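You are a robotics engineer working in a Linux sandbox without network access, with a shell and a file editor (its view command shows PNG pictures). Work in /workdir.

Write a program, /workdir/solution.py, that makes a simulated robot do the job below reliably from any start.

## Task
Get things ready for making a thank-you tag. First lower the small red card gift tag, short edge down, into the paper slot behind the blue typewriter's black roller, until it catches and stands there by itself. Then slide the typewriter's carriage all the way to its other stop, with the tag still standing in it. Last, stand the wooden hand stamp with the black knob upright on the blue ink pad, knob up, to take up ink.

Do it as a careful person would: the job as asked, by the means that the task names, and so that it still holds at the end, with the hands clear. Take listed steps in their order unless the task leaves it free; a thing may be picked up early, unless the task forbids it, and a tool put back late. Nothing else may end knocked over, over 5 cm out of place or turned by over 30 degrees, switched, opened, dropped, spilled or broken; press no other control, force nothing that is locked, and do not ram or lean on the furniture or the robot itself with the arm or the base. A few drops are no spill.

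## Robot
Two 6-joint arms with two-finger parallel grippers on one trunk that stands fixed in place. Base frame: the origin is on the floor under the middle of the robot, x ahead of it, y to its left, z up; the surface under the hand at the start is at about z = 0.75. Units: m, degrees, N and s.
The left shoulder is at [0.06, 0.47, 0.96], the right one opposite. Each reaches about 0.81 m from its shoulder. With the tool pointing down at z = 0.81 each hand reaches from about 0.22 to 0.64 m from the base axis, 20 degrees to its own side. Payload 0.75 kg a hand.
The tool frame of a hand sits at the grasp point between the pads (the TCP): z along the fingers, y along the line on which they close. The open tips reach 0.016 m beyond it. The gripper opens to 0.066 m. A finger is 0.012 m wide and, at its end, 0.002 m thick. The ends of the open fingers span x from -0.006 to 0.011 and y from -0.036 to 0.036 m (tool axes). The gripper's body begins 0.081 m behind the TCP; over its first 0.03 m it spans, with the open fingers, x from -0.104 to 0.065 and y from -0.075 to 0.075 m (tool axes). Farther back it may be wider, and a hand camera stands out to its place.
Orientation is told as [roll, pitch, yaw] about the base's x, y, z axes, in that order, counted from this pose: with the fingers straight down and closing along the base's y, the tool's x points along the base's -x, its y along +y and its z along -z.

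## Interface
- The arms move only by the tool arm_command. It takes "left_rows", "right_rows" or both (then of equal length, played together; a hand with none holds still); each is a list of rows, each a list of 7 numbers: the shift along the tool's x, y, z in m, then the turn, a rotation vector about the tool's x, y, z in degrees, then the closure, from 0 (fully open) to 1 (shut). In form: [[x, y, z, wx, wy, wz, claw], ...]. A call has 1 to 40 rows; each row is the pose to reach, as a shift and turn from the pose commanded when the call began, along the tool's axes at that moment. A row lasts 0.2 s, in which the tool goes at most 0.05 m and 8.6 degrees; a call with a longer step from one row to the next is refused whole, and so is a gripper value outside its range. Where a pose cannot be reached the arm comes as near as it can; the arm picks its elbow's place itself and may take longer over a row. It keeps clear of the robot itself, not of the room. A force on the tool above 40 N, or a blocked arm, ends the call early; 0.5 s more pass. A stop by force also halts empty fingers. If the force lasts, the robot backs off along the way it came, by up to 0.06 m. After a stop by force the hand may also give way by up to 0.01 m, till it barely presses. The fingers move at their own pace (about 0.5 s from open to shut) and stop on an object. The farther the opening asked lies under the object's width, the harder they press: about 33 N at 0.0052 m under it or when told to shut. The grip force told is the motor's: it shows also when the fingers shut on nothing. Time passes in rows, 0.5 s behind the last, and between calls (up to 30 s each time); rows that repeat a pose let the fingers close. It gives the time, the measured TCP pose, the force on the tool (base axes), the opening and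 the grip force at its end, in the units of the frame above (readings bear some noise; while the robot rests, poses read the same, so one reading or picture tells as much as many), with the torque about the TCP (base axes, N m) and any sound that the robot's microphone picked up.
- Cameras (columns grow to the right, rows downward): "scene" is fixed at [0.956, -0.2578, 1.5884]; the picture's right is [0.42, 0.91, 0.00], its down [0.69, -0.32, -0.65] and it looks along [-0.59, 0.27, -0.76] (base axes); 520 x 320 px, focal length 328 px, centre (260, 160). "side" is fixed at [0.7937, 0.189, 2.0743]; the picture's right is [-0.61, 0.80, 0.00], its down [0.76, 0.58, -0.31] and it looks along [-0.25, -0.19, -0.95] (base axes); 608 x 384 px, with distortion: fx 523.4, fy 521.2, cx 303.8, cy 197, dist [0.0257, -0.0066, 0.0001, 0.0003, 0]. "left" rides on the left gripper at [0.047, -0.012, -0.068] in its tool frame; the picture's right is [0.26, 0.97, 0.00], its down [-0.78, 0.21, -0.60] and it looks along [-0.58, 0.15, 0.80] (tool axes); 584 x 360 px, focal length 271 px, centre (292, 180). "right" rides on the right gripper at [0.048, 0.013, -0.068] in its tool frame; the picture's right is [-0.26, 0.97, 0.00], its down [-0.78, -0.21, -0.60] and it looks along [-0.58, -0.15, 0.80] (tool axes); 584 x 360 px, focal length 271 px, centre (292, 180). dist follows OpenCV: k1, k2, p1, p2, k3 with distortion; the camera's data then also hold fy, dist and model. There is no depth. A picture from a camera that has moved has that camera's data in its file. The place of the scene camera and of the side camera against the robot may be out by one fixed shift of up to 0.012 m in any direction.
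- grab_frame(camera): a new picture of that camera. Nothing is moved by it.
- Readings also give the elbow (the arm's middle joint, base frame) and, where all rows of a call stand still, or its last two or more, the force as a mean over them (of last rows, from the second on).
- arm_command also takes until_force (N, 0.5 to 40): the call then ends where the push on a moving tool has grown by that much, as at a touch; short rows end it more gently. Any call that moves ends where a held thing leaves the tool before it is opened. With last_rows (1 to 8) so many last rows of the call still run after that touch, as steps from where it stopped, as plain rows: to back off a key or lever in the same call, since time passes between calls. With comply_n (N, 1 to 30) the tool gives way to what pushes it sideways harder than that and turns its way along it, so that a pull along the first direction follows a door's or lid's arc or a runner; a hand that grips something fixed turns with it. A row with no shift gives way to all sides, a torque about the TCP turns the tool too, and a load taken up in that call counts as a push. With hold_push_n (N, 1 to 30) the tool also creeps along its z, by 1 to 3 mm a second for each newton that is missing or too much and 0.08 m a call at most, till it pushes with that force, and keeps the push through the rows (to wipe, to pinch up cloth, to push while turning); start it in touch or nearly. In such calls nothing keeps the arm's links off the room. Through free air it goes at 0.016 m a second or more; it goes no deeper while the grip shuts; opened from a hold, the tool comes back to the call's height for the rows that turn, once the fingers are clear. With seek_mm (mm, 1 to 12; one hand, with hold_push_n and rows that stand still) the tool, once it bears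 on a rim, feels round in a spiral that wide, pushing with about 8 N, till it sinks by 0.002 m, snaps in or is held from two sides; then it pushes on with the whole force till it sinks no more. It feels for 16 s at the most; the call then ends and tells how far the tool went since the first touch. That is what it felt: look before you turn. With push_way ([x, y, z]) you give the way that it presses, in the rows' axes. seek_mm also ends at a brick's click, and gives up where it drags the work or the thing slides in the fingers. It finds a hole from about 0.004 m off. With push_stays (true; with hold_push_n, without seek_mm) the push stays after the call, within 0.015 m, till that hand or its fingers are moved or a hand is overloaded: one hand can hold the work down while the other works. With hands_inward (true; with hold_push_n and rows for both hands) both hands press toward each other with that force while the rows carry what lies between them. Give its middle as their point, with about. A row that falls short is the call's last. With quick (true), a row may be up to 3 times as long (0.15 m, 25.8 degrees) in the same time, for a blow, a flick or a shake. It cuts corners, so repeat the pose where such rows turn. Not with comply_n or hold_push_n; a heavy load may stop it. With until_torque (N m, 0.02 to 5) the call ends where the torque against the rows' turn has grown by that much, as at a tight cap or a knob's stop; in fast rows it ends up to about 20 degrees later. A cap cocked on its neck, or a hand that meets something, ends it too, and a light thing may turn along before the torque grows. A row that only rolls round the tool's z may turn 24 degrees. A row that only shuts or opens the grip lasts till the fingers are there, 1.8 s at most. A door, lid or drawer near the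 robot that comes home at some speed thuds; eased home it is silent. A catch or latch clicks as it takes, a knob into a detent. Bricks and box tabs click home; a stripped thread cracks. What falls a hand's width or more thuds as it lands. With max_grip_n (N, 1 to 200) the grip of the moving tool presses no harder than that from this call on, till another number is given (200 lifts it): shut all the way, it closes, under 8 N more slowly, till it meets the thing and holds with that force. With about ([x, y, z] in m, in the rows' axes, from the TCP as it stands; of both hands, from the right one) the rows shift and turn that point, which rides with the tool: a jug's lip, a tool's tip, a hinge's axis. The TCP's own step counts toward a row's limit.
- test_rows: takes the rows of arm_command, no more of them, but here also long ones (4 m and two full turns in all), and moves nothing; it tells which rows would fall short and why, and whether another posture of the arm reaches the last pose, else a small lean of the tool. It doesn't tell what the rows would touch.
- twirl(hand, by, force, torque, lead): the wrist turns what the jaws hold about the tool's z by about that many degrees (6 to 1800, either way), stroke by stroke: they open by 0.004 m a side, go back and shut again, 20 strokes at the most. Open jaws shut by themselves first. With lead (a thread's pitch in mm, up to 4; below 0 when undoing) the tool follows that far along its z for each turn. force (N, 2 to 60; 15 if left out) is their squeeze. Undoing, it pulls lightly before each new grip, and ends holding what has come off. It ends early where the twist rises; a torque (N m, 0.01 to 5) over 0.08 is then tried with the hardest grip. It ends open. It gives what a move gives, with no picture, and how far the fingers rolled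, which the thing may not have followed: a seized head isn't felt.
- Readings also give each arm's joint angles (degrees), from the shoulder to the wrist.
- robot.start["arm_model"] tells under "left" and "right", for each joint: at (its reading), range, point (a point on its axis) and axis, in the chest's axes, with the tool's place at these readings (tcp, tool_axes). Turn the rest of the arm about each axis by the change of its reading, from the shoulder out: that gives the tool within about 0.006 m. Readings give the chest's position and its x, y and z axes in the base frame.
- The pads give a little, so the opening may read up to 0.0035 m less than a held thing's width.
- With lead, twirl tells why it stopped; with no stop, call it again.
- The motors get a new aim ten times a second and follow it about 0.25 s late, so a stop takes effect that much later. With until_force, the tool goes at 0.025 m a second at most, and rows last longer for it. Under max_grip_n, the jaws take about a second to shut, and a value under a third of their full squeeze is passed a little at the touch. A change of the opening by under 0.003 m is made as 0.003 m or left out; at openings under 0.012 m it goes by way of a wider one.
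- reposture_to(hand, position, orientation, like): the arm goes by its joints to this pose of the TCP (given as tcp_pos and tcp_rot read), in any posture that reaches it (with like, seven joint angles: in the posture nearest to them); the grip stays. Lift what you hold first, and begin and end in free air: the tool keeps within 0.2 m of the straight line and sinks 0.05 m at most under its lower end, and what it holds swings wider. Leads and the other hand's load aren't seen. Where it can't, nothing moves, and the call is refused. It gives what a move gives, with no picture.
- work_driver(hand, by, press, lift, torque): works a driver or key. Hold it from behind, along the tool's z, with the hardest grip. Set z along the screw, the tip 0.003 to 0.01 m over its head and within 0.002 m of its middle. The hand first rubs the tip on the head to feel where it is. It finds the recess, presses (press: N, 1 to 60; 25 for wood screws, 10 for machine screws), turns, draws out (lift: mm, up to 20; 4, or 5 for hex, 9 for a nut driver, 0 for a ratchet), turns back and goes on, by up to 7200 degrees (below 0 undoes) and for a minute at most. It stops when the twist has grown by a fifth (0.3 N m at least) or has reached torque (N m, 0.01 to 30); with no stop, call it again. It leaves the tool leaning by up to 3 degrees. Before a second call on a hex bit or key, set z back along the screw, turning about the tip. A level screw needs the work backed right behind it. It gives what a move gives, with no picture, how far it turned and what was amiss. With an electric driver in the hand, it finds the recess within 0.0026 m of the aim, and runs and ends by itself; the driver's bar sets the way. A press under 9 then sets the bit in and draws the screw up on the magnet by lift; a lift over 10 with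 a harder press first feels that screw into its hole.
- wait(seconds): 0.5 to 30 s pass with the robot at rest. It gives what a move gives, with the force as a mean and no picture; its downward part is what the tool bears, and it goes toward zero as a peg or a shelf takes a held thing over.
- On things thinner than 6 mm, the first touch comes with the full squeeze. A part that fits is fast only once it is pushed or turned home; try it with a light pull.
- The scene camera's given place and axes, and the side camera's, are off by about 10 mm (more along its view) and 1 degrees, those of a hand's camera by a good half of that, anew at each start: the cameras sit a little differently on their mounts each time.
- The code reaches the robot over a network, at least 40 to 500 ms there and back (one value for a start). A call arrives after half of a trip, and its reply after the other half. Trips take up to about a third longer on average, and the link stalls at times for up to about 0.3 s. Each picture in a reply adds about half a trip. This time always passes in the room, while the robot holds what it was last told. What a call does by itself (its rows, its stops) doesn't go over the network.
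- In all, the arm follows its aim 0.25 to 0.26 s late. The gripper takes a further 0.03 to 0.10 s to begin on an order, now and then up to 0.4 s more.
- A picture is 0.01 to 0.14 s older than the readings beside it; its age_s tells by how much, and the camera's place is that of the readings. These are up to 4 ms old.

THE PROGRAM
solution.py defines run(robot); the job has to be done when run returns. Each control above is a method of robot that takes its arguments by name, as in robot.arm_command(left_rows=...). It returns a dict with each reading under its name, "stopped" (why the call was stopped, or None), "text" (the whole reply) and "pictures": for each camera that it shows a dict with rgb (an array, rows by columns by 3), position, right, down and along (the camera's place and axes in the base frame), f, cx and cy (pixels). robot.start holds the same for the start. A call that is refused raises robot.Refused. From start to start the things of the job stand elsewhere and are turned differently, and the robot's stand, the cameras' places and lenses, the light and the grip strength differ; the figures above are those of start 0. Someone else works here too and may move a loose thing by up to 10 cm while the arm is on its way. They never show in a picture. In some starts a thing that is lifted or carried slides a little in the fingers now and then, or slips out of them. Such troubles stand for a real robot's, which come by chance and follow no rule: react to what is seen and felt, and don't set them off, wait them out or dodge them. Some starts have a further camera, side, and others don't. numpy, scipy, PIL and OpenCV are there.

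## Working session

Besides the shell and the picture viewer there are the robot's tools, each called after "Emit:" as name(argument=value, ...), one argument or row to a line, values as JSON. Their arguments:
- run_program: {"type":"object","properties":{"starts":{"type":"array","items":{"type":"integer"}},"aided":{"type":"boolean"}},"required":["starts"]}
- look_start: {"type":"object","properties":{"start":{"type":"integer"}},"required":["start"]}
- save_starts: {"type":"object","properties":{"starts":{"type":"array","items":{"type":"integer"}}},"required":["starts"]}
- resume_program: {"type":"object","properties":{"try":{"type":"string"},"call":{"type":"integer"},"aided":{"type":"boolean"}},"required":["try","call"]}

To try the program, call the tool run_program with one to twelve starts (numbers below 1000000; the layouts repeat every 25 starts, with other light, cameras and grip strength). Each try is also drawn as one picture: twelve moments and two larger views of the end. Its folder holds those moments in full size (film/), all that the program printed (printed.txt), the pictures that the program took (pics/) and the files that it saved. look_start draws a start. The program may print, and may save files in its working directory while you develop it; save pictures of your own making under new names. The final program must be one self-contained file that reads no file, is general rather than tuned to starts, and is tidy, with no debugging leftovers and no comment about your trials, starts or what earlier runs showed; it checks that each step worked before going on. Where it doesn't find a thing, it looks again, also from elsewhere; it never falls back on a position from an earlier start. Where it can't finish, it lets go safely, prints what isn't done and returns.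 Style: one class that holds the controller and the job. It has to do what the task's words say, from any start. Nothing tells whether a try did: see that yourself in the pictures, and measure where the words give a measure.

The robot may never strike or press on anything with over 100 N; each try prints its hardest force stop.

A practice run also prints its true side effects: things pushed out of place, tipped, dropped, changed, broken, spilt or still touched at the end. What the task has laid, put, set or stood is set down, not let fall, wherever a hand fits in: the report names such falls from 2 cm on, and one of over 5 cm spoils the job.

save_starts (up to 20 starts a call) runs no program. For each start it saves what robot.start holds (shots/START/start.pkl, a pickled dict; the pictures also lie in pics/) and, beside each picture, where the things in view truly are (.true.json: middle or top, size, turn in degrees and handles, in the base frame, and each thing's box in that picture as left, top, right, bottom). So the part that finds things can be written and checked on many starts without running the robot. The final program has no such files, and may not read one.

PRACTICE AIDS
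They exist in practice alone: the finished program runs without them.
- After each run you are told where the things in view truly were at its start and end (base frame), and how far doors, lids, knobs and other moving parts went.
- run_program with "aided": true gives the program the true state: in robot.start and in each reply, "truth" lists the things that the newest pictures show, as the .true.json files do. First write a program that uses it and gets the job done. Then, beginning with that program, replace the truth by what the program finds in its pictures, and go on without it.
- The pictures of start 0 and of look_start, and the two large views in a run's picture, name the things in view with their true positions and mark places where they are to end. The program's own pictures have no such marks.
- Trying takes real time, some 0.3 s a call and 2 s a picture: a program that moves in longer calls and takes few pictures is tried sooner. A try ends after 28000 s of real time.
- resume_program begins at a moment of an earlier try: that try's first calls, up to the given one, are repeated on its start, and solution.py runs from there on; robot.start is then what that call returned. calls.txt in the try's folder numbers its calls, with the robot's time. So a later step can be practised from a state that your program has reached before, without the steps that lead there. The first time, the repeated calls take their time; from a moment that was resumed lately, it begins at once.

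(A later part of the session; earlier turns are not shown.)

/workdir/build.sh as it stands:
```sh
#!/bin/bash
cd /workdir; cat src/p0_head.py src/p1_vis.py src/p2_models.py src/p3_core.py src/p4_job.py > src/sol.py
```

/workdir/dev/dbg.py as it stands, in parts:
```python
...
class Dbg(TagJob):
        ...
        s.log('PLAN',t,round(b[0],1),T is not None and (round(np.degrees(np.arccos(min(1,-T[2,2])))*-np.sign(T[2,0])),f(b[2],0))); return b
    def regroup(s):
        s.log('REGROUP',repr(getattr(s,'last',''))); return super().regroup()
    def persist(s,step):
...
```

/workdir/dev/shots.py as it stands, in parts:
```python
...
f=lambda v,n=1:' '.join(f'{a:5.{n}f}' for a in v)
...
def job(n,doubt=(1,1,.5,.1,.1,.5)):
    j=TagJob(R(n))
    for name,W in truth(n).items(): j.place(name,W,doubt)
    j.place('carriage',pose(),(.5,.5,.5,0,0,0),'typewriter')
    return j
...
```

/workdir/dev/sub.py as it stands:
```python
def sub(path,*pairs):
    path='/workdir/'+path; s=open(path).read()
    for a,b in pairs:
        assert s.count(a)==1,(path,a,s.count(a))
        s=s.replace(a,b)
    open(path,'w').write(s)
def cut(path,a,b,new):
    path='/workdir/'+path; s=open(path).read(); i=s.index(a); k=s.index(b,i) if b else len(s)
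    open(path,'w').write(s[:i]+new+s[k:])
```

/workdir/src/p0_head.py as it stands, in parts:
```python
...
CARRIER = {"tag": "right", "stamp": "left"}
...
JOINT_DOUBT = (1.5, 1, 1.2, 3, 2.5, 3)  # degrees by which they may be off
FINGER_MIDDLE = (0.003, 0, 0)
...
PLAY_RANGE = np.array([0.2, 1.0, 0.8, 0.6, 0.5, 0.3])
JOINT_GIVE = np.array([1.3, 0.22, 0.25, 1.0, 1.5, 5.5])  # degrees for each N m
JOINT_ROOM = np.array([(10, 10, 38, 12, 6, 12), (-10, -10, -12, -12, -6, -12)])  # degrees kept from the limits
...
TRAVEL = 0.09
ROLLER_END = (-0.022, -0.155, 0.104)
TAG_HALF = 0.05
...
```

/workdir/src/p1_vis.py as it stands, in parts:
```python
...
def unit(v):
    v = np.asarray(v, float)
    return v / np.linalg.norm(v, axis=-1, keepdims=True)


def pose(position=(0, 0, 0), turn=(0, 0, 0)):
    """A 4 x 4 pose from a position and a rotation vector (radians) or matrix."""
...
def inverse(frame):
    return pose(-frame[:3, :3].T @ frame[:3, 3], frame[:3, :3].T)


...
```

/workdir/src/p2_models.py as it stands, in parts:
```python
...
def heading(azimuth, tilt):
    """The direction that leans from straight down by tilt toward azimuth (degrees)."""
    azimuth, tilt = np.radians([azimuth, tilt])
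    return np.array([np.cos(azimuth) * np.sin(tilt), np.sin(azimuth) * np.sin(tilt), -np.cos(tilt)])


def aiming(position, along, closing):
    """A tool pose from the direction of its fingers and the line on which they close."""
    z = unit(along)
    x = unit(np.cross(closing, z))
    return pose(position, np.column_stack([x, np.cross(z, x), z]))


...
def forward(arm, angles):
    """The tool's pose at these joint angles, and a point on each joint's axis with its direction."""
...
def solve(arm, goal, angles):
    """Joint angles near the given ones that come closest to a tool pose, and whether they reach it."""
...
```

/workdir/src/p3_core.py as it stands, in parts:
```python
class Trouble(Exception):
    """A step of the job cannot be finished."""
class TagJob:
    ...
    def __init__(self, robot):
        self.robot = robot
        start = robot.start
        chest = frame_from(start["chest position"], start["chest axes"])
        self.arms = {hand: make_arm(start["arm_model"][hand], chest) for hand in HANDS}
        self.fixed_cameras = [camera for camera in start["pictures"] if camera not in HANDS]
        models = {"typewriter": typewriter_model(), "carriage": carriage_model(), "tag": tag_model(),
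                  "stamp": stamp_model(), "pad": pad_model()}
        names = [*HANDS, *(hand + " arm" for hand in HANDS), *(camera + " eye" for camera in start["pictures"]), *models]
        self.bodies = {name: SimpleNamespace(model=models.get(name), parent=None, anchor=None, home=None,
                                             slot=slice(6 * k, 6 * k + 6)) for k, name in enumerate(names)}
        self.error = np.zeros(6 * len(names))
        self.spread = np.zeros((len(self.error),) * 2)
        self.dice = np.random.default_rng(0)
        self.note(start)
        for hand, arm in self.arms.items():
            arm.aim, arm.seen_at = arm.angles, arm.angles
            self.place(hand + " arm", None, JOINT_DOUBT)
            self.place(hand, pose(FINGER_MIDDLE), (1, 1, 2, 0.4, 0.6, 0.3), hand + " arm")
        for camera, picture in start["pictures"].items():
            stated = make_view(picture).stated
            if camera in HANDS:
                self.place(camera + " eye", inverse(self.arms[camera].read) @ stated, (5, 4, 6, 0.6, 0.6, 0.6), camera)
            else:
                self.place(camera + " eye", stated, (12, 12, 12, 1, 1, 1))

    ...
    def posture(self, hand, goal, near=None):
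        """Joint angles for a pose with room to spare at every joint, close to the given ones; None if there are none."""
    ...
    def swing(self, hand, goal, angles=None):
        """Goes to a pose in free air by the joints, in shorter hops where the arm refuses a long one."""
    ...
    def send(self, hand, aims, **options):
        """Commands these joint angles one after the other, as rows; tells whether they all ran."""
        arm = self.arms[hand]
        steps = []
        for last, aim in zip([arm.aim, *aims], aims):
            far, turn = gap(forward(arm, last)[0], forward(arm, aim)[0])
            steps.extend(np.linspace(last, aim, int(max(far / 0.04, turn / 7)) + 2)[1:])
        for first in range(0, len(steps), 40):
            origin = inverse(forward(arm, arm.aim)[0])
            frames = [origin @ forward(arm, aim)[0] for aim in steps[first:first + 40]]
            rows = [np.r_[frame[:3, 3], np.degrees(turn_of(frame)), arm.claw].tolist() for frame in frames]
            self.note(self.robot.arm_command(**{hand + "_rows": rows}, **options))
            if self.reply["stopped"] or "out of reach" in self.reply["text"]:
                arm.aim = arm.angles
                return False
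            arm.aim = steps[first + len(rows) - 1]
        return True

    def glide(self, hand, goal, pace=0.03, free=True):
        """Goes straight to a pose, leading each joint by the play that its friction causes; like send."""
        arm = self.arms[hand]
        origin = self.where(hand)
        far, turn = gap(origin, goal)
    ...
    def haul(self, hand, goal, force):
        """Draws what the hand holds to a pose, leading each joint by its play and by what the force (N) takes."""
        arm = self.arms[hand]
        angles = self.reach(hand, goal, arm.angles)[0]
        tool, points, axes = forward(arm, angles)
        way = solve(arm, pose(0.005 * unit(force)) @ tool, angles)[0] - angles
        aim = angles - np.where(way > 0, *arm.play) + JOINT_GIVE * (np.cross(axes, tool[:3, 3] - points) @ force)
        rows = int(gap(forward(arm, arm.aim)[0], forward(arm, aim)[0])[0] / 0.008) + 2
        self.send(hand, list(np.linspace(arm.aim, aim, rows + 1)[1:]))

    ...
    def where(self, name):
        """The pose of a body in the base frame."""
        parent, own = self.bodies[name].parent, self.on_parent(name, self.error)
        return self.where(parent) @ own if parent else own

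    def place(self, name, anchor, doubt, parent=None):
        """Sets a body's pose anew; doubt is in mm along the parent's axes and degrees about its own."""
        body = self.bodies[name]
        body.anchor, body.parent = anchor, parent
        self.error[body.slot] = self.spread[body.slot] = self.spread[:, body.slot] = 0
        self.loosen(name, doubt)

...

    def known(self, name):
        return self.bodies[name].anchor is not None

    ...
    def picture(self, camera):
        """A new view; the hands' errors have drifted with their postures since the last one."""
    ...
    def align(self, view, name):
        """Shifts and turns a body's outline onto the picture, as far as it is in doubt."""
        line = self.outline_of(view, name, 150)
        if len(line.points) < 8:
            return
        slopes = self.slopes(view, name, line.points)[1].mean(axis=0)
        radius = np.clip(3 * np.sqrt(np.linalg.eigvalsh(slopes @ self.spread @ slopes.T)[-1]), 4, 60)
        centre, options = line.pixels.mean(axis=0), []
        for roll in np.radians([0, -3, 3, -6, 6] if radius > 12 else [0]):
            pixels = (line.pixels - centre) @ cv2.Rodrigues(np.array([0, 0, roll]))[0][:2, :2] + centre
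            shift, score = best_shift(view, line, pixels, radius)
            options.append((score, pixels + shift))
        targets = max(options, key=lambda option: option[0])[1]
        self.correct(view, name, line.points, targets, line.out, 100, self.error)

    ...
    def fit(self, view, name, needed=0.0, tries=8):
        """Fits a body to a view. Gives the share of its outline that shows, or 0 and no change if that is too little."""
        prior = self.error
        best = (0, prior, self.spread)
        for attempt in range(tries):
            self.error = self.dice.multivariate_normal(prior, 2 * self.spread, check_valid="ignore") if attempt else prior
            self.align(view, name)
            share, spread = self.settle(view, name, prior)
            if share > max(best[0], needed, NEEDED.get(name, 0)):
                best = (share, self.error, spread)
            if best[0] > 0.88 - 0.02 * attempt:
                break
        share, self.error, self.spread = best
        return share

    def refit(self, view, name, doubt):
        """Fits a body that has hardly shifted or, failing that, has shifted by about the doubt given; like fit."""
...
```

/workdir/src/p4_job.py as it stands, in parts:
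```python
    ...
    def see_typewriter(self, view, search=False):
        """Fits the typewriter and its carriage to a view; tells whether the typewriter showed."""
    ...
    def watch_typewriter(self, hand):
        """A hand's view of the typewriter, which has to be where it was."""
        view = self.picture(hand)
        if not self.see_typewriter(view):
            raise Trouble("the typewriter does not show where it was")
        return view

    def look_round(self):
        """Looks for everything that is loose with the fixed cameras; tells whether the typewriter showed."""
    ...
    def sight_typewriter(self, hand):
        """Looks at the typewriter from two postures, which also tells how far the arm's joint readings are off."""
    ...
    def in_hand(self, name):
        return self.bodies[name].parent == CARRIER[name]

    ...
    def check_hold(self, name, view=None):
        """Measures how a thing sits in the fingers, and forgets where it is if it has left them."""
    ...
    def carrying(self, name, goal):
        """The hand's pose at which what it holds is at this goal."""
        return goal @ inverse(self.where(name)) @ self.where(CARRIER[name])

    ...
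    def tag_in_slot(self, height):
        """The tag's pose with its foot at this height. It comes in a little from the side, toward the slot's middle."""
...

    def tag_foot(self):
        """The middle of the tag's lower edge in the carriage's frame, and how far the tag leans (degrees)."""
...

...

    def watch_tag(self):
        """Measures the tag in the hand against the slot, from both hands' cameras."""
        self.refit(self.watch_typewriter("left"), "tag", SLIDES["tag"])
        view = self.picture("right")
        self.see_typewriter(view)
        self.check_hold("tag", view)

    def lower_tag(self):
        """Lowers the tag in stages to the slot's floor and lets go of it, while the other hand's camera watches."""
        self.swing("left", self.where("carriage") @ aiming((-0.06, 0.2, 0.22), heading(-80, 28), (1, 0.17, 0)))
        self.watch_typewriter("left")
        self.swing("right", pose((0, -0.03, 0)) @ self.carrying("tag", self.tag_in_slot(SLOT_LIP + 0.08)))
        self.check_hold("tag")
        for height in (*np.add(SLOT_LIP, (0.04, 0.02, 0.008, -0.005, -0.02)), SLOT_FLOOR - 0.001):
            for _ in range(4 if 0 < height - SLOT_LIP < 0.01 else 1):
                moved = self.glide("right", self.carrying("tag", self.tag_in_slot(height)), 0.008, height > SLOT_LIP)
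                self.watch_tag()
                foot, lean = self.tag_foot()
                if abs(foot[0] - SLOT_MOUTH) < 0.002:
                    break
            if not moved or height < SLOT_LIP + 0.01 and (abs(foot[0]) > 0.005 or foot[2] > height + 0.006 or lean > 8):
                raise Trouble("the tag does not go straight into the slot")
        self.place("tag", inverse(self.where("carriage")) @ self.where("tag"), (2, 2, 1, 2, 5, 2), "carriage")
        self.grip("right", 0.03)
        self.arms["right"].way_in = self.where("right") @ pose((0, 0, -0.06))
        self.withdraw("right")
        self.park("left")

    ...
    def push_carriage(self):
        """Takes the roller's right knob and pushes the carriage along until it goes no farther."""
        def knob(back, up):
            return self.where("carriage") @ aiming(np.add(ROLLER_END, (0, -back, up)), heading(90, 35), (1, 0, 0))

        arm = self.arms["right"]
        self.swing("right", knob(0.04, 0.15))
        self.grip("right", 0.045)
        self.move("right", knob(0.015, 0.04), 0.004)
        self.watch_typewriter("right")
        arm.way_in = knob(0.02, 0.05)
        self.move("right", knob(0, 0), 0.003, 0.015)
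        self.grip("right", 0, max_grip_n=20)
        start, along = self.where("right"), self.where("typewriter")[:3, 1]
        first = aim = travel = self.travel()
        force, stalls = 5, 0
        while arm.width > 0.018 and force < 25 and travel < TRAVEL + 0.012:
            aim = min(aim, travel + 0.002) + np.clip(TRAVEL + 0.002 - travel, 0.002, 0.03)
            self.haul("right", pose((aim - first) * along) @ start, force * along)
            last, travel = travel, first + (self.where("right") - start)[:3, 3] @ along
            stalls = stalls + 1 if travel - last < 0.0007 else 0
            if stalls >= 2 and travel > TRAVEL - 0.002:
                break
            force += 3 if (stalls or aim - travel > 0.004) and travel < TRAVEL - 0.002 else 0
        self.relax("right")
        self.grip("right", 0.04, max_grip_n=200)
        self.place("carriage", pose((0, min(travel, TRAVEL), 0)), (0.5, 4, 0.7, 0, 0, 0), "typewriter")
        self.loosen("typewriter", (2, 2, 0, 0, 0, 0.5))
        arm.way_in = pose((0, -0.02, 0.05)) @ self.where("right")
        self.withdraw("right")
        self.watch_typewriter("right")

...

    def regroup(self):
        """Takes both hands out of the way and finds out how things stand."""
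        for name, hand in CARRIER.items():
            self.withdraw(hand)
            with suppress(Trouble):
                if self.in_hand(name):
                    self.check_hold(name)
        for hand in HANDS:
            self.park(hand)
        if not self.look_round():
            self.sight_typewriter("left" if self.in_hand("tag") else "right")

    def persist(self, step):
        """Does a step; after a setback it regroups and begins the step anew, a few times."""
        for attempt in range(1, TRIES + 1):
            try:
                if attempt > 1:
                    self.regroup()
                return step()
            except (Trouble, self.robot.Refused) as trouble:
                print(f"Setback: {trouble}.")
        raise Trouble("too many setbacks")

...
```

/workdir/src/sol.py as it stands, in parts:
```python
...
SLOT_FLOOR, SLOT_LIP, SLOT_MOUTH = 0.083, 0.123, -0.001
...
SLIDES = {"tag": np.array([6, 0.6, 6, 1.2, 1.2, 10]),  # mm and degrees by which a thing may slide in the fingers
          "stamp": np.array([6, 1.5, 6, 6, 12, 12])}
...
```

```bash
cd /workdir/dev && cat > t_push.py <<'E'
from shots import *
j=job(18); arm=j.arms['right']
def Jv(q,w=0):
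    tool,p,a=forward(arm,q); return np.cross(a,(tool[:3,3]*(1-w)+w*p[4])-p)[:3]
Q=[];L=[];F=[];K=[]
for p in glob.glob('/workdir/runs/02[34]*/log.txt')+glob.glob('/workdir/runs/019*/log.txt'):
    if 'start18' in p: continue
    for l in open(p):
        if l.startswith(('r haul','r glide','r swing')) and 'stopped' not in l:
            s=l.split('|'); Q.append(np.array(s[2].split()[1:],float)); L.append(np.array(s[3].split()[1:],float)); F.append(np.array(s[4].split()[1:4],float)); K.append(l[2]=='h')
L=np.array(L);F=np.array(F);K=np.array(K);print(len(L))
for w in (0,.5,1):
    T=np.array([Jv(q,w)@f_ for q,f_ in zip(Q,F)])
    for k in range(3):
        c=np.polyfit(L[~K,k],T[~K,k],1); print(w,k,c.round(2),np.std(np.polyval(c,L[~K,k])-T[~K,k]).round(2),'tau pct',np.percentile(T[~K,k],[2,15,85,98]).round(1),'haul: tau/lag',np.median(T[K,k]).round(2),np.median(L[K,k]))
E
python t_push.py
```

```text
609
0 0 [ 0.12 -0.07] 0.81 tau pct [-1.9 -0.8  0.6  1.8] haul: tau/lag -6.09 -2.8
0 1 [ 1.35 -1.17] 2.34 tau pct [-3.9 -3.   3.8  5.4] haul: tau/lag 0.03 0.125
0 2 [ 5.97 -1.77] 2.43 tau pct [-5.6 -4.7  5.   6.7] haul: tau/lag 6.35 1.145
0.5 0 [ 0.53 -0.06] 0.49 tau pct [-1.1 -0.6  0.4  0.9] haul: tau/lag -6.85 -2.8
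0.5 1 [ 1.85 -1.62] 1.38 tau pct [-3.3 -2.5  3.2  4.6] haul: tau/lag -1.97 0.125
0.5 2 [ 4.52 -1.33] 1.57 tau pct [-3.8 -3.2  3.5  4.5] haul: tau/lag 4.43 1.145
1 0 [ 0.95 -0.05] 0.32 tau pct [-0.8 -0.5  0.3  0.6] haul: tau/lag -7.72 -2.8
1 1 [ 2.34 -2.08] 0.95 tau pct [-2.9 -2.3  3.3  4.4] haul: tau/lag -3.89 0.125
1 2 [ 3.07 -0.89] 0.95 tau pct [-2.3 -2.   2.3  2.7] haul: tau/lag 2.47 1.145
```

```bash
cd /workdir/dev && cat > t_push.py <<'E'
from shots import *
j=job(18); arm=j.arms['right']
def Jw(q):
    tool,p,a=forward(arm,q); return np.cross(a,p[4]-p)[:3]
for sx,sy in((.536,-.05),(.486,0)):
  print(sx,sy)
  for ax in (0,15,25,35):
    out=''
    for ay in (0,20,35,45,55):
        d=unit([np.tan(np.radians(ax)),np.tan(np.radians(ay)),-1]); cl=np.cross(d,(0,1,0))
        T=aiming((sx-.022,sy-.155+.09,.854),d,cl); q=j.posture('right',T,np.array([20,35,85,35,60,85.]))
        if q is None: out+=' | none'; continue
        way=solve(arm,pose((0,.005,0))@forward(arm,q)[0],q)[0]-q
        W=np.linalg.solve(Jw(q),np.where(way[:3]>0,(-.5,-2.5,-2.1),(.5,3.3,2.4)))+(0,-20,0)
        out+=f' | {ay}: {f(W,0)} ={np.linalg.norm(W):.0f} q3 {q[2]:.0f} q5 {q[4]:.0f}'
    print(ax,out)
E
python t_push.py
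```

```text
0.536 -0.05
0  | 0:   -34   -47    -3 =58 q3 44 q5 83 | 20:   -23   -35     1 =42 q3 65 q5 62 | 35:   -20   -32     2 =38 q3 75 q5 53 | 45:   -19   -30     4 =36 q3 79 q5 52 | 55:   -19   -29     5 =35 q3 83 q5 54
15  | 0:   -20   -39     0 =43 q3 65 q5 61 | 20:   -17   -33     2 =38 q3 79 q5 41 | 35:   -17   -31     3 =35 q3 87 q5 35 | 45:   -17   -30     4 =34 q3 90 q5 37 | 55:   -17   -29     5 =34 q3 91 q5 44
25  | 0:   -16   -37     1 =40 q3 75 q5 50 | 20:   -15   -33     3 =36 q3 87 q5 29 | 35:   -15   -31     4 =35 q3 93 q5 22 | 45:   -15   -30     5 =34 q3 95 q5 27 | 55:   -16   -29     5 =33 q3 96 q5 37
35  | 0:   -14   -36     3 =39 q3 83 q5 41 | 20:   -13   -33     3 =36 q3 94 q5 19 | 35:   -14   -31     4 =34 q3 99 q5 9 | 45:   -14   -30     5 =34 q3 101 q5 18 | 55:   -14   -29     6 =33 q3 101 q5 31
0.486 0
0  | 0:   -28   -49    -2 =56 q3 46 q5 82 | 20:   -19   -37     1 =41 q3 69 q5 58 | 35:   -17   -33     3 =38 q3 80 q5 47 | 45:   -16   -32     4 =36 q3 86 q5 45 | 55:   -16   -31     5 =35 q3 90 q5 47
15  | 0:   -17   -41     0 =44 q3 65 q5 63 | 20:   -15   -35     2 =38 q3 82 q5 39 | 35:   -14   -33     3 =36 q3 90 q5 29 | 45:   -14   -32     4 =35 q3 94 q5 30 | 55:   -14   -31     5 =34 q3 97 q5 37
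25  | 0:   -14   -39     1 =42 q3 73 q5 53 | 20:   -13   -35     3 =37 q3 88 q5 29 | 35:   -13   -33     4 =36 q3 96 q5 17 | 45:   -13   -32     5 =35 q3 99 q5 20 | 55:   -13   -31     6 =34 q3 101 q5 31
35  | 0:   -12   -38     3 =40 q3 80 q5 -47 | 20:   -11   -35     3 =37 q3 93 q5 -23 | 35:   -12   -33     4 =35 q3 100 q5 5 | 45:   -12   -32     5 =35 q3 103 q5 11 | 55:   -12   -31     6 =34 q3 105 q5 25
```

```bash
cd /workdir/dev && cat > t_push.py <<'E'
from shots import *
j=job(18); D=[]
for p in glob.glob('/workdir/runs/0[12]*/log.txt'):
    if p.split('/')[3]<'017': continue
    for l in open(p):
        if l[2:].startswith(('haul','glide','swing','relax')) and 'stopped' not in l:
            arm=j.arms['left' if l[0]=='l' else 'right']
            s=l.split('|'); q=np.array(s[2].split()[1:],float); lag=np.array(s[3].split()[1:],float); F=np.array(s[4].split()[1:4],float)
            _,P,A=forward(arm,q); t=np.cross(A[0],P[4]-P[0])@F
            D.append((lag[0]-t/2.7,lag[0],t,p.split('/')[3],l[:7]))
d=np.array([x[0] for x in D]); h=np.array([x[4]=='r haul ' for x in D]); print(len(d),np.percentile(abs(d[~h]),[50,90,99]).round(2),np.percentile(d[h],[2,10,50,90,98]).round(2))
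for x in D:
    if abs(x[0])>.9: print(f(x[:3]),x[3:])
E
python t_push.py
```

```text
1564 [0.12 0.3  0.52] [-0.64 -0.2   0.02  0.28  0.44]
 -3.1  -3.4  -0.8 ('024_start18', 'r haul ')
 -3.3  -3.4  -0.1 ('024_start18', 'r haul ')
 -3.1  -0.3   7.6 ('024_start18', 'r relax')
 -3.0  -2.8   0.5 ('024_start18', 'r glide')
 -2.9  -3.3  -1.2 ('024_start18', 'r glide')
 -3.3  -3.3   0.1 ('024_start18', 'r glide')
 -3.3  -3.4  -0.4 ('024_start18', 'r glide')
 -3.4  -3.2   0.5 ('024_start18', 'r glide')
 -2.9  -3.0  -0.3 ('024_start18', 'r glide')
```

```bash
cd /workdir/dev && python - <<'E'
from sub import *
sub('src/p0_head.py',("JOINT_GIVE = np.array([1.3, 0.22, 0.25, 1.0, 1.5, 5.5])","JOINT_GIVE = np.array([0.38, 0.07, 0.08, 0.3, 0.45, 1.6])"),
 ("ROLLER_END = (-0.022, -0.155, 0.104)","ROLLER_END = (-0.022, -0.156, 0.104)"))
sub('src/p3_core.py',
("""            self.place(hand + " arm", None, JOINT_DOUBT)
            self.place(hand, pose(FINGER_MIDDLE), (1, 1, 2, 0.4, 0.6, 0.3), hand + " arm")
""","""            self.doubt_arm(hand)
"""),
("""    def known(self, name):""","""    def doubt_arm(self, hand):
        \"\"\"Forgets what has been learnt about an arm's errors.\"\"\"
        self.place(hand + " arm", None, JOINT_DOUBT)
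        self.place(hand, pose(FINGER_MIDDLE), (1, 1, 2, 0.4, 0.6, 0.3), hand + " arm")

    def known(self, name):"""),
("""            arm.aim = steps[first + len(rows) - 1]
        return True
""","""            arm.aim = steps[first + len(rows) - 1]
        _, points, axes = forward(arm, arm.angles)
        felt = JOINT_GIVE[0] * np.cross(axes[0], points[4] - points[0]) @ arm.force
        if abs(arm.angles[0] - arm.aim[0] - felt) > 1.3:  # under a high load the arm may give way unasked
            arm.aim = arm.angles - (felt, 0, 0, 0, 0, 0)
        return True
"""),
("""        \"\"\"Draws what the hand holds to a pose, leading each joint by its play and by what the force (N) takes.\"\"\"""",
 """        \"\"\"Draws what is held to a pose, leading each joint by its play and by what the force takes, then eases off.\"\"\""""),
("pose(0.005 * unit(force))","pose(0.006 * unit(force))"),
("""/ 0.008) + 2
        self.send(hand, list(np.linspace(arm.aim, aim, rows + 1)[1:]))""","""/ 0.005) + 2
        self.send(hand, [*np.linspace(arm.aim, aim, rows + 1)[1:], aim, aim, aim - way])"""),
("[-1]), 4, 60)","[-1]), 4, 80)"),
("if best[0] > 0.88 - 0.02 * attempt:","if best[0] > 0.89 - 0.015 * attempt:"),
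)
cut('src/p4_job.py',"        def knob(back, up):","        arm = self.arms[\"right\"]\n        self.swing(\"right\", knob",'''        def knob(back, up):
            fingers = heading(81, 43)
            grasp = aiming(np.add(ROLLER_END, (0, -back, up)), fingers, np.cross(fingers, (0, 1, 0)))
            return self.where("carriage") @ grasp

''')
sub('src/p4_job.py',
("""        force, stalls = 5, 0
        while arm.width > 0.018 and force < 25 and travel < TRAVEL + 0.012:""","""        force, stalls = 16, 0
        while arm.width > 0.018 and stalls < (2 if travel > TRAVEL - 0.002 else 5) and travel < TRAVEL + 0.012:"""),
("""            if stalls >= 2 and travel > TRAVEL - 0.002:
                break
            force += 3 if (stalls or aim - travel > 0.004) and travel < TRAVEL - 0.002 else 0
""","""            if (stalls or aim - travel > 0.004) and travel < TRAVEL - 0.002:
                force = min(force + 4, 32)
"""),
("""    def regroup(self):
        \"\"\"Takes both hands out of the way and finds out how things stand.\"\"\"""","""    def regroup(self, afresh):
        \"\"\"Takes both hands out of the way and finds out how things stand; afresh, also how far the arms are off.\"\"\""""),
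("""        if not self.look_round():
            self.sight_typewriter("left" if self.in_hand("tag") else "right")
""","""        if not self.look_round() or afresh:
            for name, hand in CARRIER.items():
                if not self.in_hand(name):
                    self.doubt_arm(hand)
                    self.sight_typewriter(hand)
"""),
("self.regroup()","self.regroup(attempt > 2)"))
sub('dev/dbg.py',("def regroup(s):","def regroup(s,a):"),("super().regroup()","super().regroup(a)"))
E
../build.sh; cat ../solution.py
```

```text
import sys; sys.path.insert(0,'/workdir/dev')
from dbg import run
```

Emit:
run_program(
  starts=[43,46,47,45],
)

```text
start 43: the program ran to its end; ended at 271 s after 166 calls; force stops 1, the hardest at 40 N; side effects: none; picture: runs/026_start43/film.png
truly, at the start (base frame, m): gift tag middle [0.58, -0.33, 0.819], turned -90.0 degrees; typewriter paper slot top [0.536, -0.05, 0.833], turned -90.0 degrees; typewriter carriage middle [0.519, -0.048, 0.846], slid to 0.0 (shut 0.0, open 0.09); thanks stamp middle [0.265, 0.32, 0.784], turned 28.0 degrees; blue ink pad middle [0.634, 0.372, 0.757], turned -144.0 degrees; digit 7 key middle [0.378, -0.072, 0.819], slid to -0.0 (shut 0.0, open 0.009); digit 8 key middle [0.378, -0.095, 0.819], slid to -0.0 (shut 0.0, open 0.009); digit 6 key middle [0.378, -0.05, 0.819], slid to -0.0 (shut 0.0, open 0.009); letter u key middle [0.357, -0.084, 0.81], slid to -0.0 (shut 0.0, open 0.009); letter y key middle [0.357, -0.061, 0.81], slid to -0.0 (shut 0.0, open 0.009); letter i key middle [0.357, -0.106, 0.81], slid to -0.0 (shut 0.0, open 0.009); letter t key middle [0.357, -0.039, 0.81], slid to -0.0 (shut 0.0, open 0.009); digit 9 key middle [0.378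, -0.117, 0.819], slid to -0.0 (shut 0.0, open 0.009); digit 5 key middle [0.378, -0.027, 0.819], slid to -0.0 (shut 0.0, open 0.009); letter h key middle [0.336, -0.072, 0.801], slid to -0.0 (shut 0.0, open 0.009); letter j key middle [0.336, -0.095, 0.801], slid to -0.0 (shut 0.0, open 0.009)
truly, at the end (base frame, m): gift tag middle [0.539, 0.036, 0.883], turned -90.0 degrees; typewriter paper slot top [0.536, 0.04, 0.833], turned -90.0 degrees; typewriter carriage middle [0.519, 0.042, 0.846], slid to 0.09 (shut 0.0, open 0.09); thanks stamp middle [0.633, 0.372, 0.799], turned -145.0 degrees; blue ink pad middle [0.634, 0.372, 0.757], turned -144.0 degrees; gum arabic pot middle [0.58, -0.33, 0.784], turned -90.0 degrees; letter p key middle [0.357, -0.151, 0.81], slid to -0.0 (shut 0.0, open 0.009); digit 0 key middle [0.378, -0.14, 0.819], slid to -0.0 (shut 0.0, open 0.009); letter l key middle [0.336, -0.14, 0.801], slid to -0.0 (shut 0.0, open 0.009); letter o key middle [0.357, -0.129, 0.81], slid to -0.0 (shut 0.0, open 0.009); digit 9 key middle [0.378, -0.117, 0.819], slid to -0.0 (shut 0.0, open 0.009); letter k key middle [0.336, -0.117, 0.801], slid to -0.0 (shut 0.0, open 0.009); letter i key middle [0.357, -0.106, 0.81], slid to -0.0 (shut 0.0, open 0.009); digit 8 key middle [0.378, -0.095, 0.819], slid to -0.0 (shut 0.0, open 0.009); letter m key middle [0.315, -0.106, 0.792], slid to -0.0 (shut 0.0, open 0.009); letter j key middle [0.336, -0.095, 0.801], slid to -0.0 (shut 0.0, open 0.009)
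truly, parts that move: typewriter carriage slides from 0 (shut) to 90 (open) mm: 0 at the start, 0 to 90 on the way, 90 at the end; digit 7 key slides from 0 (shut) to 9 (open) mm: -0 at the start, -0 to -0 on the way, -0 at the end; digit 8 key slides from 0 (shut) to 9 (open) mm: -0 at the start, -0 to -0 on the way, -0 at the end; digit 6 key slides from 0 (shut) to 9 (open) mm: -0 at the start, -0 to -0 on the way, -0 at the end; letter u key slides from 0 (shut) to 9 (open) mm: -0 at the start, -0 to -0 on the way, -0 at the end; letter y key slides from 0 (shut) to 9 (open) mm: -0 at the start, -0 to -0 on the way, -0 at the end; letter i key slides from 0 (shut) to 9 (open) mm: -0 at the start, -0 to -0 on the way, -0 at the end; letter t key slides from 0 (shut) to 9 (open) mm: -0 at the start, -0 to -0 on the way, -0 at the end
[insert_tag pic 28] Setback: the tag does not go straight into the slot.
The job is done.

start 46: the program ran to its end; ended at 256 s after 134 calls; force stops 3, the hardest at 40 N; side effects: none; picture: runs/026_start46/film.png
truly, at the start (base frame, m): gift tag middle [0.58, -0.33, 0.819], turned -90.0 degrees; typewriter paper slot top [0.536, -0.05, 0.833], turned -90.0 degrees; typewriter carriage middle [0.519, -0.048, 0.846], slid to 0.0 (shut 0.0, open 0.09); thanks stamp middle [0.265, 0.232, 0.784], turned 60.0 degrees; blue ink pad middle [0.589, 0.373, 0.757], turned 28.0 degrees; digit 7 key middle [0.378, -0.072, 0.819], slid to -0.0 (shut 0.0, open 0.009); digit 8 key middle [0.378, -0.095, 0.819], slid to -0.0 (shut 0.0, open 0.009); digit 6 key middle [0.378, -0.05, 0.819], slid to -0.0 (shut 0.0, open 0.009); letter u key middle [0.357, -0.084, 0.81], slid to -0.0 (shut 0.0, open 0.009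); letter y key middle [0.357, -0.061, 0.81], slid to -0.0 (shut 0.0, open 0.009); digit 9 key middle [0.378, -0.117, 0.819], slid to -0.0 (shut 0.0, open 0.009); letter i key middle [0.357, -0.106, 0.81], slid to -0.0 (shut 0.0, open 0.009); letter t key middle [0.357, -0.039, 0.81], slid to -0.0 (shut 0.0, open 0.009); digit 5 key middle [0.378, -0.027, 0.819], slid to -0.0 (shut 0.0, open 0.009); letter h key middle [0.336, -0.072, 0.801], slid to -0.0 (shut 0.0, open 0.009); letter j key middle [0.336, -0.095, 0.801], slid to -0.0 (shut 0.0, open 0.009)
truly, at the end (base frame, m): gift tag middle [0.533, 0.037, 0.883], turned -90.0 degrees; typewriter paper slot top [0.536, 0.04, 0.833], turned -90.0 degrees; typewriter carriage middle [0.519, 0.042, 0.846], slid to 0.09 (shut 0.0, open 0.09); thanks stamp middle [0.589, 0.374, 0.799], turned -168.0 degrees; blue ink pad middle [0.589, 0.373, 0.757], turned 28.0 degrees; gum arabic pot middle [0.58, -0.33, 0.784], turned -90.0 degrees; letter p key middle [0.357, -0.151, 0.81], slid to -0.0 (shut 0.0, open 0.009); digit 0 key middle [0.378, -0.14, 0.819], slid to -0.0 (shut 0.0, open 0.009); letter l key middle [0.336, -0.14, 0.801], slid to -0.0 (shut 0.0, open 0.009); letter o key middle [0.357, -0.129, 0.81], slid to -0.0 (shut 0.0, open 0.009); digit 9 key middle [0.378, -0.117, 0.819], slid to -0.0 (shut 0.0, open 0.009); letter k key middle [0.336, -0.117, 0.801], slid to -0.0 (shut 0.0, open 0.009); letter i key middle [0.357, -0.106, 0.81], slid to -0.0 (shut 0.0, open 0.009); digit 8 key middle [0.378, -0.095, 0.819], slid to -0.0 (shut 0.0, open 0.009); letter m key middle [0.315, -0.106, 0.792], slid to -0.0 (shut 0.0, open 0.009); letter j key middle [0.336, -0.095, 0.801], slid to -0.0 (shut 0.0,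 open 0.009)
truly, parts that move: typewriter carriage slides from 0 (shut) to 90 (open) mm: 0 at the start, 0 to 90 on the way, 90 at the end; digit 7 key slides from 0 (shut) to 9 (open) mm: -0 at the start, -0 to -0 on the way, -0 at the end; digit 8 key slides from 0 (shut) to 9 (open) mm: -0 at the start, -0 to -0 on the way, -0 at the end; digit 6 key slides from 0 (shut) to 9 (open) mm: -0 at the start, -0 to -0 on the way, -0 at the end; letter u key slides from 0 (shut) to 9 (open) mm: -0 at the start, -0 to -0 on the way, -0 at the end; letter y key slides from 0 (shut) to 9 (open) mm: -0 at the start, -0 to -0 on the way, -0 at the end; digit 9 key slides from 0 (shut) to 9 (open) mm: -0 at the start, -0 to -0 on the way, -0 at the end; letter i key slides from 0 (shut) to 9 (open) mm: -0 at the start, -0 to -0 on the way, -0 at the end
The job is done.

start 47: the program ran to its end; ended at 206 s after 126 calls; force stops 0; side effects: none; picture: runs/026_start47/film.png
truly, at the start (base frame, m): gift tag middle [0.58, -0.33, 0.819], turned -90.0 degrees; typewriter paper slot top [0.536, -0.05, 0.833], turned -90.0 degrees; typewriter carriage middle [0.519, -0.048, 0.846], slid to 0.0 (shut 0.0, open 0.09); thanks stamp middle [0.425, 0.386, 0.784], turned 4.0 degrees; blue ink pad middle [0.51, 0.281, 0.757], turned 128.0 degrees; digit 1 key middle [0.378, 0.063, 0.819], slid to -0.0 (shut 0.0, open 0.009); digit 7 key middle [0.378, -0.072, 0.819], slid to -0.0 (shut 0.0, open 0.009); digit 6 key middle [0.378, -0.05, 0.819], slid to -0.0 (shut 0.0, open 0.009); digit 8 key middle [0.378, -0.095, 0.819], slid to -0.0 (shut 0.0, open 0.009); letter y key middle [0.357, -0.061, 0.81], slid to -0.0 (shut 0.0, open 0.009); letter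 u key middle [0.357, -0.084, 0.81], slid to -0.0 (shut 0.0, open 0.009); letter t key middle [0.357, -0.039, 0.81], slid to -0.0 (shut 0.0, open 0.009); digit 5 key middle [0.378, -0.027, 0.819], slid to -0.0 (shut 0.0, open 0.009); letter i key middle [0.357, -0.106, 0.81], slid to -0.0 (shut 0.0, open 0.009); digit 9 key middle [0.378, -0.117, 0.819], slid to -0.0 (shut 0.0, open 0.009); letter h key middle [0.336, -0.072, 0.801], slid to -0.0 (shut 0.0, open 0.009)
truly, at the end (base frame, m): gift tag middle [0.534, 0.036, 0.883], turned -90.0 degrees; typewriter paper slot top [0.536, 0.04, 0.833], turned -90.0 degrees; typewriter carriage middle [0.519, 0.042, 0.846], slid to 0.09 (shut 0.0, open 0.09); thanks stamp middle [0.512, 0.281, 0.799], turned -38.0 degrees; blue ink pad middle [0.51, 0.281, 0.757], turned 128.0 degrees; gum arabic pot middle [0.58, -0.33, 0.784], turned -90.0 degrees; letter p key middle [0.357, -0.151, 0.81], slid to -0.0 (shut 0.0, open 0.009); digit 0 key middle [0.378, -0.14, 0.819], slid to -0.0 (shut 0.0, open 0.009); letter l key middle [0.336, -0.14, 0.801], slid to -0.0 (shut 0.0, open 0.009); letter o key middle [0.357, -0.129, 0.81], slid to -0.0 (shut 0.0, open 0.009); digit 9 key middle [0.378, -0.117, 0.819], slid to -0.0 (shut 0.0, open 0.009); letter k key middle [0.336, -0.117, 0.801], slid to -0.0 (shut 0.0, open 0.009); letter i key middle [0.357, -0.106, 0.81], slid to -0.0 (shut 0.0, open 0.009); digit 8 key middle [0.378, -0.095, 0.819], slid to -0.0 (shut 0.0, open 0.009); letter m key middle [0.315, -0.106, 0.792], slid to -0.0 (shut 0.0, open 0.009); letter j key middle [0.336, -0.095, 0.801], slid to -0.0 (shut 0.0, open 0.009)
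truly, parts that move: typewriter carriage slides from 0 (shut) to 90 (open) mm: 0 at the start, 0 to 90 on the way, 90 at the end; digit 1 key slides from 0 (shut) to 9 (open) mm: -0 at the start, -0 to -0 on the way, -0 at the end; digit 7 key slides from 0 (shut) to 9 (open) mm: -0 at the start, -0 to -0 on the way, -0 at the end; digit 6 key slides from 0 (shut) to 9 (open) mm: -0 at the start, -0 to -0 on the way, -0 at the end; digit 8 key slides from 0 (shut) to 9 (open) mm: -0 at the start, -0 to -0 on the way, -0 at the end; letter y key slides from 0 (shut) to 9 (open) mm: -0 at the start, -0 to -0 on the way, -0 at the end; letter u key slides from 0 (shut) to 9 (open) mm: -0 at the start, -0 to -0 on the way, -0 at the end; letter t key slides from 0 (shut) to 9 (open) mm: -0 at the start, -0 to -0 on the way, -0 at the end
The job is done.

start 45: the program ran to its end; ended at 232 s after 127 calls; force stops 0; side effects: none; picture: runs/026_start45/film.png
truly, at the start (base frame, m): gift tag middle [0.53, -0.33, 0.819], turned -90.0 degrees; typewriter paper slot top [0.486, -0.05, 0.833], turned -90.0 degrees; typewriter carriage middle [0.469, -0.048, 0.846], slid to 0.0 (shut 0.0, open 0.09); thanks stamp middle [0.384, 0.33, 0.784], turned -3.0 degrees; blue ink pad middle [0.407, 0.162, 0.757], turned -12.0 degrees; digit 7 key middle [0.328, -0.073, 0.819], slid to -0.0 (shut 0.0, open 0.009); digit 6 key middle [0.328, -0.05, 0.819], slid to -0.0 (shut 0.0, open 0.009); digit 8 key middle [0.328, -0.095, 0.819], slid to -0.0 (shut 0.0, open 0.009); digit 5 key middle [0.328, -0.028, 0.819], slid to -0.0 (shut 0.0, open 0.009); digit 9 key middle [0.328, -0.118, 0.819], slid to -0.0 (shut 0.0, open 0.009); digit 4 key middle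 [0.328, -0.005, 0.819], slid to -0.0 (shut 0.0, open 0.009); letter y key middle [0.307, -0.061, 0.81], slid to -0.0 (shut 0.0, open 0.009); letter u key middle [0.307, -0.084, 0.81], slid to -0.0 (shut 0.0, open 0.009); letter t key middle [0.307, -0.039, 0.81], slid to -0.0 (shut 0.0, open 0.009); digit 0 key middle [0.328, -0.14, 0.819], slid to -0.0 (shut 0.0, open 0.009); digit 3 key middle [0.328, 0.017, 0.819], slid to -0.0 (shut 0.0, open 0.009)
truly, at the end (base frame, m): gift tag middle [0.488, 0.037, 0.883], turned -90.0 degrees; typewriter paper slot top [0.486, 0.04, 0.833], turned -90.0 degrees; typewriter carriage middle [0.469, 0.042, 0.846], slid to 0.09 (shut 0.0, open 0.09); thanks stamp middle [0.4, 0.176, 0.799], turned -11.0 degrees; blue ink pad middle [0.407, 0.162, 0.757], turned -12.0 degrees; gum arabic pot middle [0.53, -0.33, 0.784], turned -90.0 degrees; letter p key middle [0.307, -0.151, 0.81], slid to -0.0 (shut 0.0, open 0.009); digit 0 key middle [0.328, -0.14, 0.819], slid to -0.0 (shut 0.0, open 0.009); letter o key middle [0.307, -0.129, 0.81], slid to -0.0 (shut 0.0, open 0.009); letter l key middle [0.286, -0.14, 0.801], slid to -0.0 (shut 0.0, open 0.009); digit 9 key middle [0.328, -0.118, 0.819], slid to -0.0 (shut 0.0, open 0.009); letter i key middle [0.307, -0.106, 0.81], slid to -0.0 (shut 0.0, open 0.009); letter k key middle [0.286, -0.118, 0.801], slid to -0.0 (shut 0.0, open 0.009); digit 8 key middle [0.328, -0.095, 0.819], slid to -0.0 (shut 0.0, open 0.009); letter j key middle [0.286, -0.095, 0.801], slid to -0.0 (shut 0.0, open 0.009); letter u key middle [0.307, -0.084, 0.81], slid to -0.0 (shut 0.0, open 0.009)
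truly, parts that move: typewriter carriage slides from 0 (shut) to 90 (open) mm: 0 at the start, 0 to 90 on the way, 90 at the end; digit 7 key slides from 0 (shut) to 9 (open) mm: -0 at the start, -0 to -0 on the way, -0 at the end; digit 6 key slides from 0 (shut) to 9 (open) mm: -0 at the start, -0 to -0 on the way, -0 at the end; digit 8 key slides from 0 (shut) to 9 (open) mm: -0 at the start, -0 to -0 on the way, -0 at the end; digit 5 key slides from 0 (shut) to 9 (open) mm: -0 at the start, -0 to -0 on the way, -0 at the end; digit 9 key slides from 0 (shut) to 9 (open) mm: -0 at the start, -0 to -0 on the way, -0 at the end; digit 4 key slides from 0 (shut) to 9 (open) mm: -0 at the start, -0 to -0 on the way, -0 at the end; letter y key slides from 0 (shut) to 9 (open) mm: -0 at the start, -0 to -0 on the way, -0 at the end
The job is done.
```

```bash
cd /workdir && for r in 026_start43 026_start46; do echo $r; grep -E "haul|relax|TEXT" runs/$r/log.txt | grep -v "^l" | cut -c1-50,82-215; done; awk '/PIC 19/,/PIC 30/' runs/026_start43/log.txt | grep -E "glide|tag|PIC|TROU" | cut -c1-175
```

```text
026_start43
r haul   519  -171   854 | e   0.1   0.2  -0.5 0.7 47    69 | lag -2.10  0.46  0.13 -1.33 -0.58  0.87 | F    -1   -12     4 M -0.24 -0.66 -0.67 t 176 
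r haul   519  -141   854 | e   0.1  -0.6  -0.6 0.4 46    73 | lag -2.31  0.60 -0.03 -1.29 -0.10  0.91 | F     1   -12     5 M -0.21 -0.17 -0.29 t 179 
r haul   518  -111   854 | e  -0.1  -0.6  -0.3 0.2 45    78 | lag -2.37  0.65 -0.10 -1.24  0.16  0.93 | F    -2   -15     7 M -0.15  0.06 -0.09 t 182 
   TEXT ['stopped in row 5 (right hand): the forcet 40 N (the readings are from after the stop); the commanded pose is now the measured one']
r haul   518  -108   854 | e  -0.2  -1.2  -0.5 0.4 46    79 | lag  0.00  0.00  0.00  0.00  0.00  0.00 | F    -1     0     1 M -0.10 -0.56 -0.46 t 184 stopped in row 5 (right hand): the
r haul   518  -106   854 | e  -0.0  -3.1  -0.6 0.7 45    79 | lag -2.52  0.50 -0.00 -1.96  0.31  1.25 | F     8   -16     4 M -0.14  0.24  0.03 t 186 
r haul   518  -106   854 | e  -0.0  -4.0  -0.6 0.7 45    79 | lag -2.61  0.41  0.18 -1.85  0.29  0.98 | F     4   -14     4 M -0.20 -0.07 -0.21 t 188 
r relax   518  -110   853 | e  -0.2  -0.1  -0.1 0.  45    79 | lag  0.03  1.60  0.30 -0.21 -0.03 -0.05 | F    15     7    -8  t 190 
026_start46
r haul   514  -172   856 | e  -0.1   2.0   0.1 1.1 48    70 | lag -1.88  0.48  0.83 -1.40 -0.95  0.53 | F    -2   -13     2 M -0.33 -0.15 -0.19 t 144 
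r haul   514  -142   856 | e  -0.3   2.2  -0.0 1.0 47    74 | lag -1.93  0.61  0.71 -1.42 -0.76  0.54 | F    -3   -14     3 M -0.22 -0.09 -0.06 t 147 
r haul   514  -113   856 | e  -0.1   1.0   0.0 1.3 46    78 | lag -2.08  0.64  0.59 -1.83 -0.49  0.53 | F    -2   -15     4 M -0.28 -0.34 -0.18 t 150 
r haul   514  -111   856 | e  -0.1  -0.3   0.0 1.5 46    78 | lag -2.24  0.63  0.58 -1.96 -0.21  0.23 | F    -5   -17     4 M -0.30 -0.27 -0.23 t 152 
   TEXT ['stopped in row 5 (right hand): the forcet 40 N (the readings are from after the stop); the commanded pose is now the measured one']
r haul   513  -109   856 | e   0.3  -1.4  -0.3 1.2 46    79 | lag  0.00  0.00  0.00  0.00  0.00  0.00 | F     2    -0     2 M -0.06 -0.50 -0.38 t 154 stopped in row 5 (right hand): the
   TEXT ['stopped in row 11 (right hand): the forcat 40 N (the readings are from after the stop); the commanded pose is now the measured one']
r haul   513  -107   856 | e   0.4  -3.4  -0.2 1.5 46    79 | lag  0.00  0.00  0.00  0.00  0.00  0.00 | F     2     1     2 M -0.09 -0.45 -0.41 t 157 stopped in row 11 (right hand): th
   TEXT ['stopped in row 10 (right hand): the forcat 40 N (the readings are from after the stop); the commanded pose is now the measured one']
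r haul   513  -106   856 | e   0.4  -3.9  -0.2 1.5 46    79 | lag  0.00  0.00  0.00  0.00  0.00  0.00 | F    -0    -1     3 M -0.03 -0.63 -0.52 t 160 stopped in row 10 (right hand): th
r relax   514  -110   856 | e  -0.3  -0.0   0.0 0.  46    80 | lag  0.03  1.33  0.68 -0.39 -0.10  0.11 | F     4     0    -8  t 162 
PIC 19 left
   refi tag        0.99  err  -0.5   0.2  -2.1   0.4  -0.2   0.5 | foot  -3.1 -29.5 139.7 tilt  -0.9  -0.2  -0.1 | q  -0.1   0.6  -1.0  -1.1   0.4   0.4 | h   0.4   1.2   0.9 
PIC 20 right
   refi tag        0.96  err  -0.7   0.4  -3.0   0.3  -0.3  -0.2 | foot  -2.2 -31.1 138.6 tilt  -0.5  -1.1  -0.1 | q   0.1   0.2  -0.2   0.8  -1.7   1.8 | h  -1.6   1.4   2.0 
r glide   540   -89   971 | e  -0.1   0.2  -2.8 0.3 | q    28    41    53    37    71   107 | lag -0.11  0.38 -0.23 -0.64  0.30  0.46 | F     6     3     5  t 74 
PIC 21 left
   refi tag        0.99  err  -0.9   0.4  -3.3   0.4  -0.3  -0.4 | foot  -1.3 -25.2 128.1 tilt  -0.1  -0.5   0.1 | q  -0.1   0.6  -1.0  -1.1   0.4   0.4 | h   0.4   1.2   0.7 
PIC 22 right
   refi tag        0.97  err  -0.4   0.4  -2.8   0.3  -0.3   0.1 | foot  -1.8 -23.6 129.0 tilt  -0.2   0.0   0.0 | q   0.1   0.3  -0.2   0.8  -1.7   1.9 | h  -0.8   1.2   1.3 
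r glide   540   -84   958 | e  -0.2  -1.4   0.4 0.2 | q    28    42    54    37    70   106 | lag -0.30  0.21 -0.14 -0.43  0.58  0.37 | F     5     2     7  t 78 
PIC 23 left
   refi tag        0.97  err  -0.4   0.3  -2.8   0.3  -0.2   0.1 | foot  -1.6 -20.4 118.3 tilt  -0.2  -0.0   0.0 | q  -0.1   0.6  -1.0  -1.1   0.4   0.4 | h   0.4   1.3   0.8 
PIC 24 right
   refi tag        0.97  err  -0.3   0.3  -2.8   0.3  -0.3   0.5 | foot  -1.9 -19.5 118.5 tilt  -0.2   0.4  -0.0 | q   0.1   0.3  -0.3   0.7  -1.7   1.9 | h  -0.4   0.9   1.5 
r glide   540   -77   943 | e   0.2  -1.5   2.1 0.8 | q    29    43    54    36    68   106 | lag -0.11 -0.08  1.12 -0.14  0.36  0.33 | F   -15   -10     0  t 82 
PIC 25 left
   refi tag        1.00  err  -0.3   0.4  -2.7   0.3  -0.3   0.2 | foot   0.3 -15.5 105.0 tilt   0.7  -0.8  -0.2 | q  -0.1   0.6  -1.0  -1.1   0.4   0.4 | h   0.4   1.2   0.8 
PIC 26 right
   refi tag        1.00  err  -0.6   0.3  -2.8   0.4  -0.3   0.8 | foot   0.6 -15.3 104.9 tilt   0.8  -0.2  -0.1 | q   0.1   0.3  -0.2   0.7  -1.7   1.9 | h  -0.4   1.1   1.5 
r glide   540   -68   923 | e   1.7   1.2   4.0 1.0 | q    30    45    54    37    65   105 | lag -0.11 -0.03  1.06 -0.39 -0.30  0.11 | F   -13    -9     1  t 87 
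PIC 27 left
   refi tag        0.98  err  -0.1   0.4  -4.7   0.4  -0.1   0.7 | foot   2.0  -3.5  88.1 tilt   0.7   0.3   0.2 | q  -0.1   0.6  -1.0  -1.1   0.4   0.4 | h   0.4   1.0   0.7 
PIC 28 right
   refi tag        1.00  err  -0.3   0.4  -4.1   0.6  -0.1   2.0 | foot   1.6  -1.9  88.1 tilt   0.8   1.7   0.2 | q   0.1   0.3  -0.3   0.7  -1.7   1.9 | h   0.2   0.9   1.0 
TROUBLE Trouble('the tag does not go straight into the slot') ['insert_tag', 'lower_tag']
REGROUP Trouble('the tag does not go straight into the slot')
r glide   542   -67  1040 | e  -0.1  -0.8  -1.3 0.4 | q    30    47    29    33    85   119 | lag -0.11  0.42  0.91  0.35 -0.40 -0.47 | F   -28   -15   -10  t 91 
PIC 29 right
   refi tag        1.00  err  -0.3   0.4  -4.3   0.7  -0.1   1.8 | foot   1.7  -3.3 199.4 tilt   0.8   1.1   0.0 | q   0.1   0.3  -0.3   0.7  -1.7   1.9 | h   0.2   0.9   1.0 
l glide   480   155  1000 | e   0.9   0.8  -4.2 0.6 | q    29    22    76    24    67   -58 | lag -0.09  2.63  0.84 -0.03 -0.10 -0.21 | F    -0     0    -8  t 93 
PIC 30 scene
```

```bash
cd /workdir/dev && python - <<'E'
from sub import *
cut('src/p4_job.py',"    def watch_tag(self):","        self.place(\"tag\", inverse(self.where(\"carriage\")) @ self.where(\"tag\"), (2, 2, 1",'''    def lower_to(self, height):
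        """Brings the tag's foot to a height over or in the slot. Gives where both hands' cameras then see the foot."""
        moved = self.glide("right", self.carrying("tag", self.tag_in_slot(height)), 0.008, height > SLOT_LIP)
        self.refit(self.watch_typewriter("left"), "tag", SLIDES["tag"])
        view = self.picture("right")
        self.see_typewriter(view)
        self.check_hold("tag", view)
        foot, lean = self.tag_foot()
        astray = abs(foot[0]) > 0.005 or foot[2] > max(height, SLOT_FLOOR + 0.006) + 0.006 or lean > 8
        if not moved or astray and height < SLOT_LIP:
            raise Trouble("the tag does not go straight into the slot")
        return foot

    def lower_tag(self):
        """Lowers the tag in stages to the slot's floor and lets go of it, while the other hand's camera watches."""
        self.swing("left", self.where("carriage") @ aiming((-0.06, 0.2, 0.22), heading(-80, 28), (1, 0.17, 0)))
        self.watch_typewriter("left")
        self.swing("right", pose((0, -0.03, 0)) @ self.carrying("tag", self.tag_in_slot(SLOT_LIP + 0.08)))
        self.check_hold("tag")
        for above in (0.04, 0.02):
            self.lower_to(SLOT_LIP + above)
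        if all(abs(self.lower_to(SLOT_LIP + 0.008)[0] - SLOT_MOUTH) > near for near in (0.002, 0.002, 0.0025, 0.004)):
            raise Trouble("the tag does not line up with the slot")
        for depth in (0.005, 0.02):
            self.lower_to(SLOT_LIP - depth)
        if all(self.lower_to(SLOT_FLOOR - 0.001)[2] > SLOT_FLOOR + near for near in (0.002, 0.003, 0.005)):
            raise Trouble("the tag does not reach the slot's floor")
''')
sub('src/p4_job.py',("stalls < (2 if travel > TRAVEL - 0.002 else 5) and travel < TRAVEL + 0.012:","travel < TRAVEL + 0.012 and stalls < np.clip(1000 * (TRAVEL - travel) + 2, 1, 5):"),
("""            self.haul("right", pose((aim - first) * along) @ start, force * along)
""","""            moved = self.haul("right", pose((aim - first) * along) @ start, force * along)
"""),
("stalls = stalls + 1 if travel - last < 0.0007 else 0","stalls = stalls + 1 if travel - last < (0.0007 if moved else 0.0015) else 0"))
sub('src/p3_core.py',("        self.send(hand, [*np.linspace","        return self.send(hand, [*np.linspace"))
E
../build.sh
```

```text
(no output)
```

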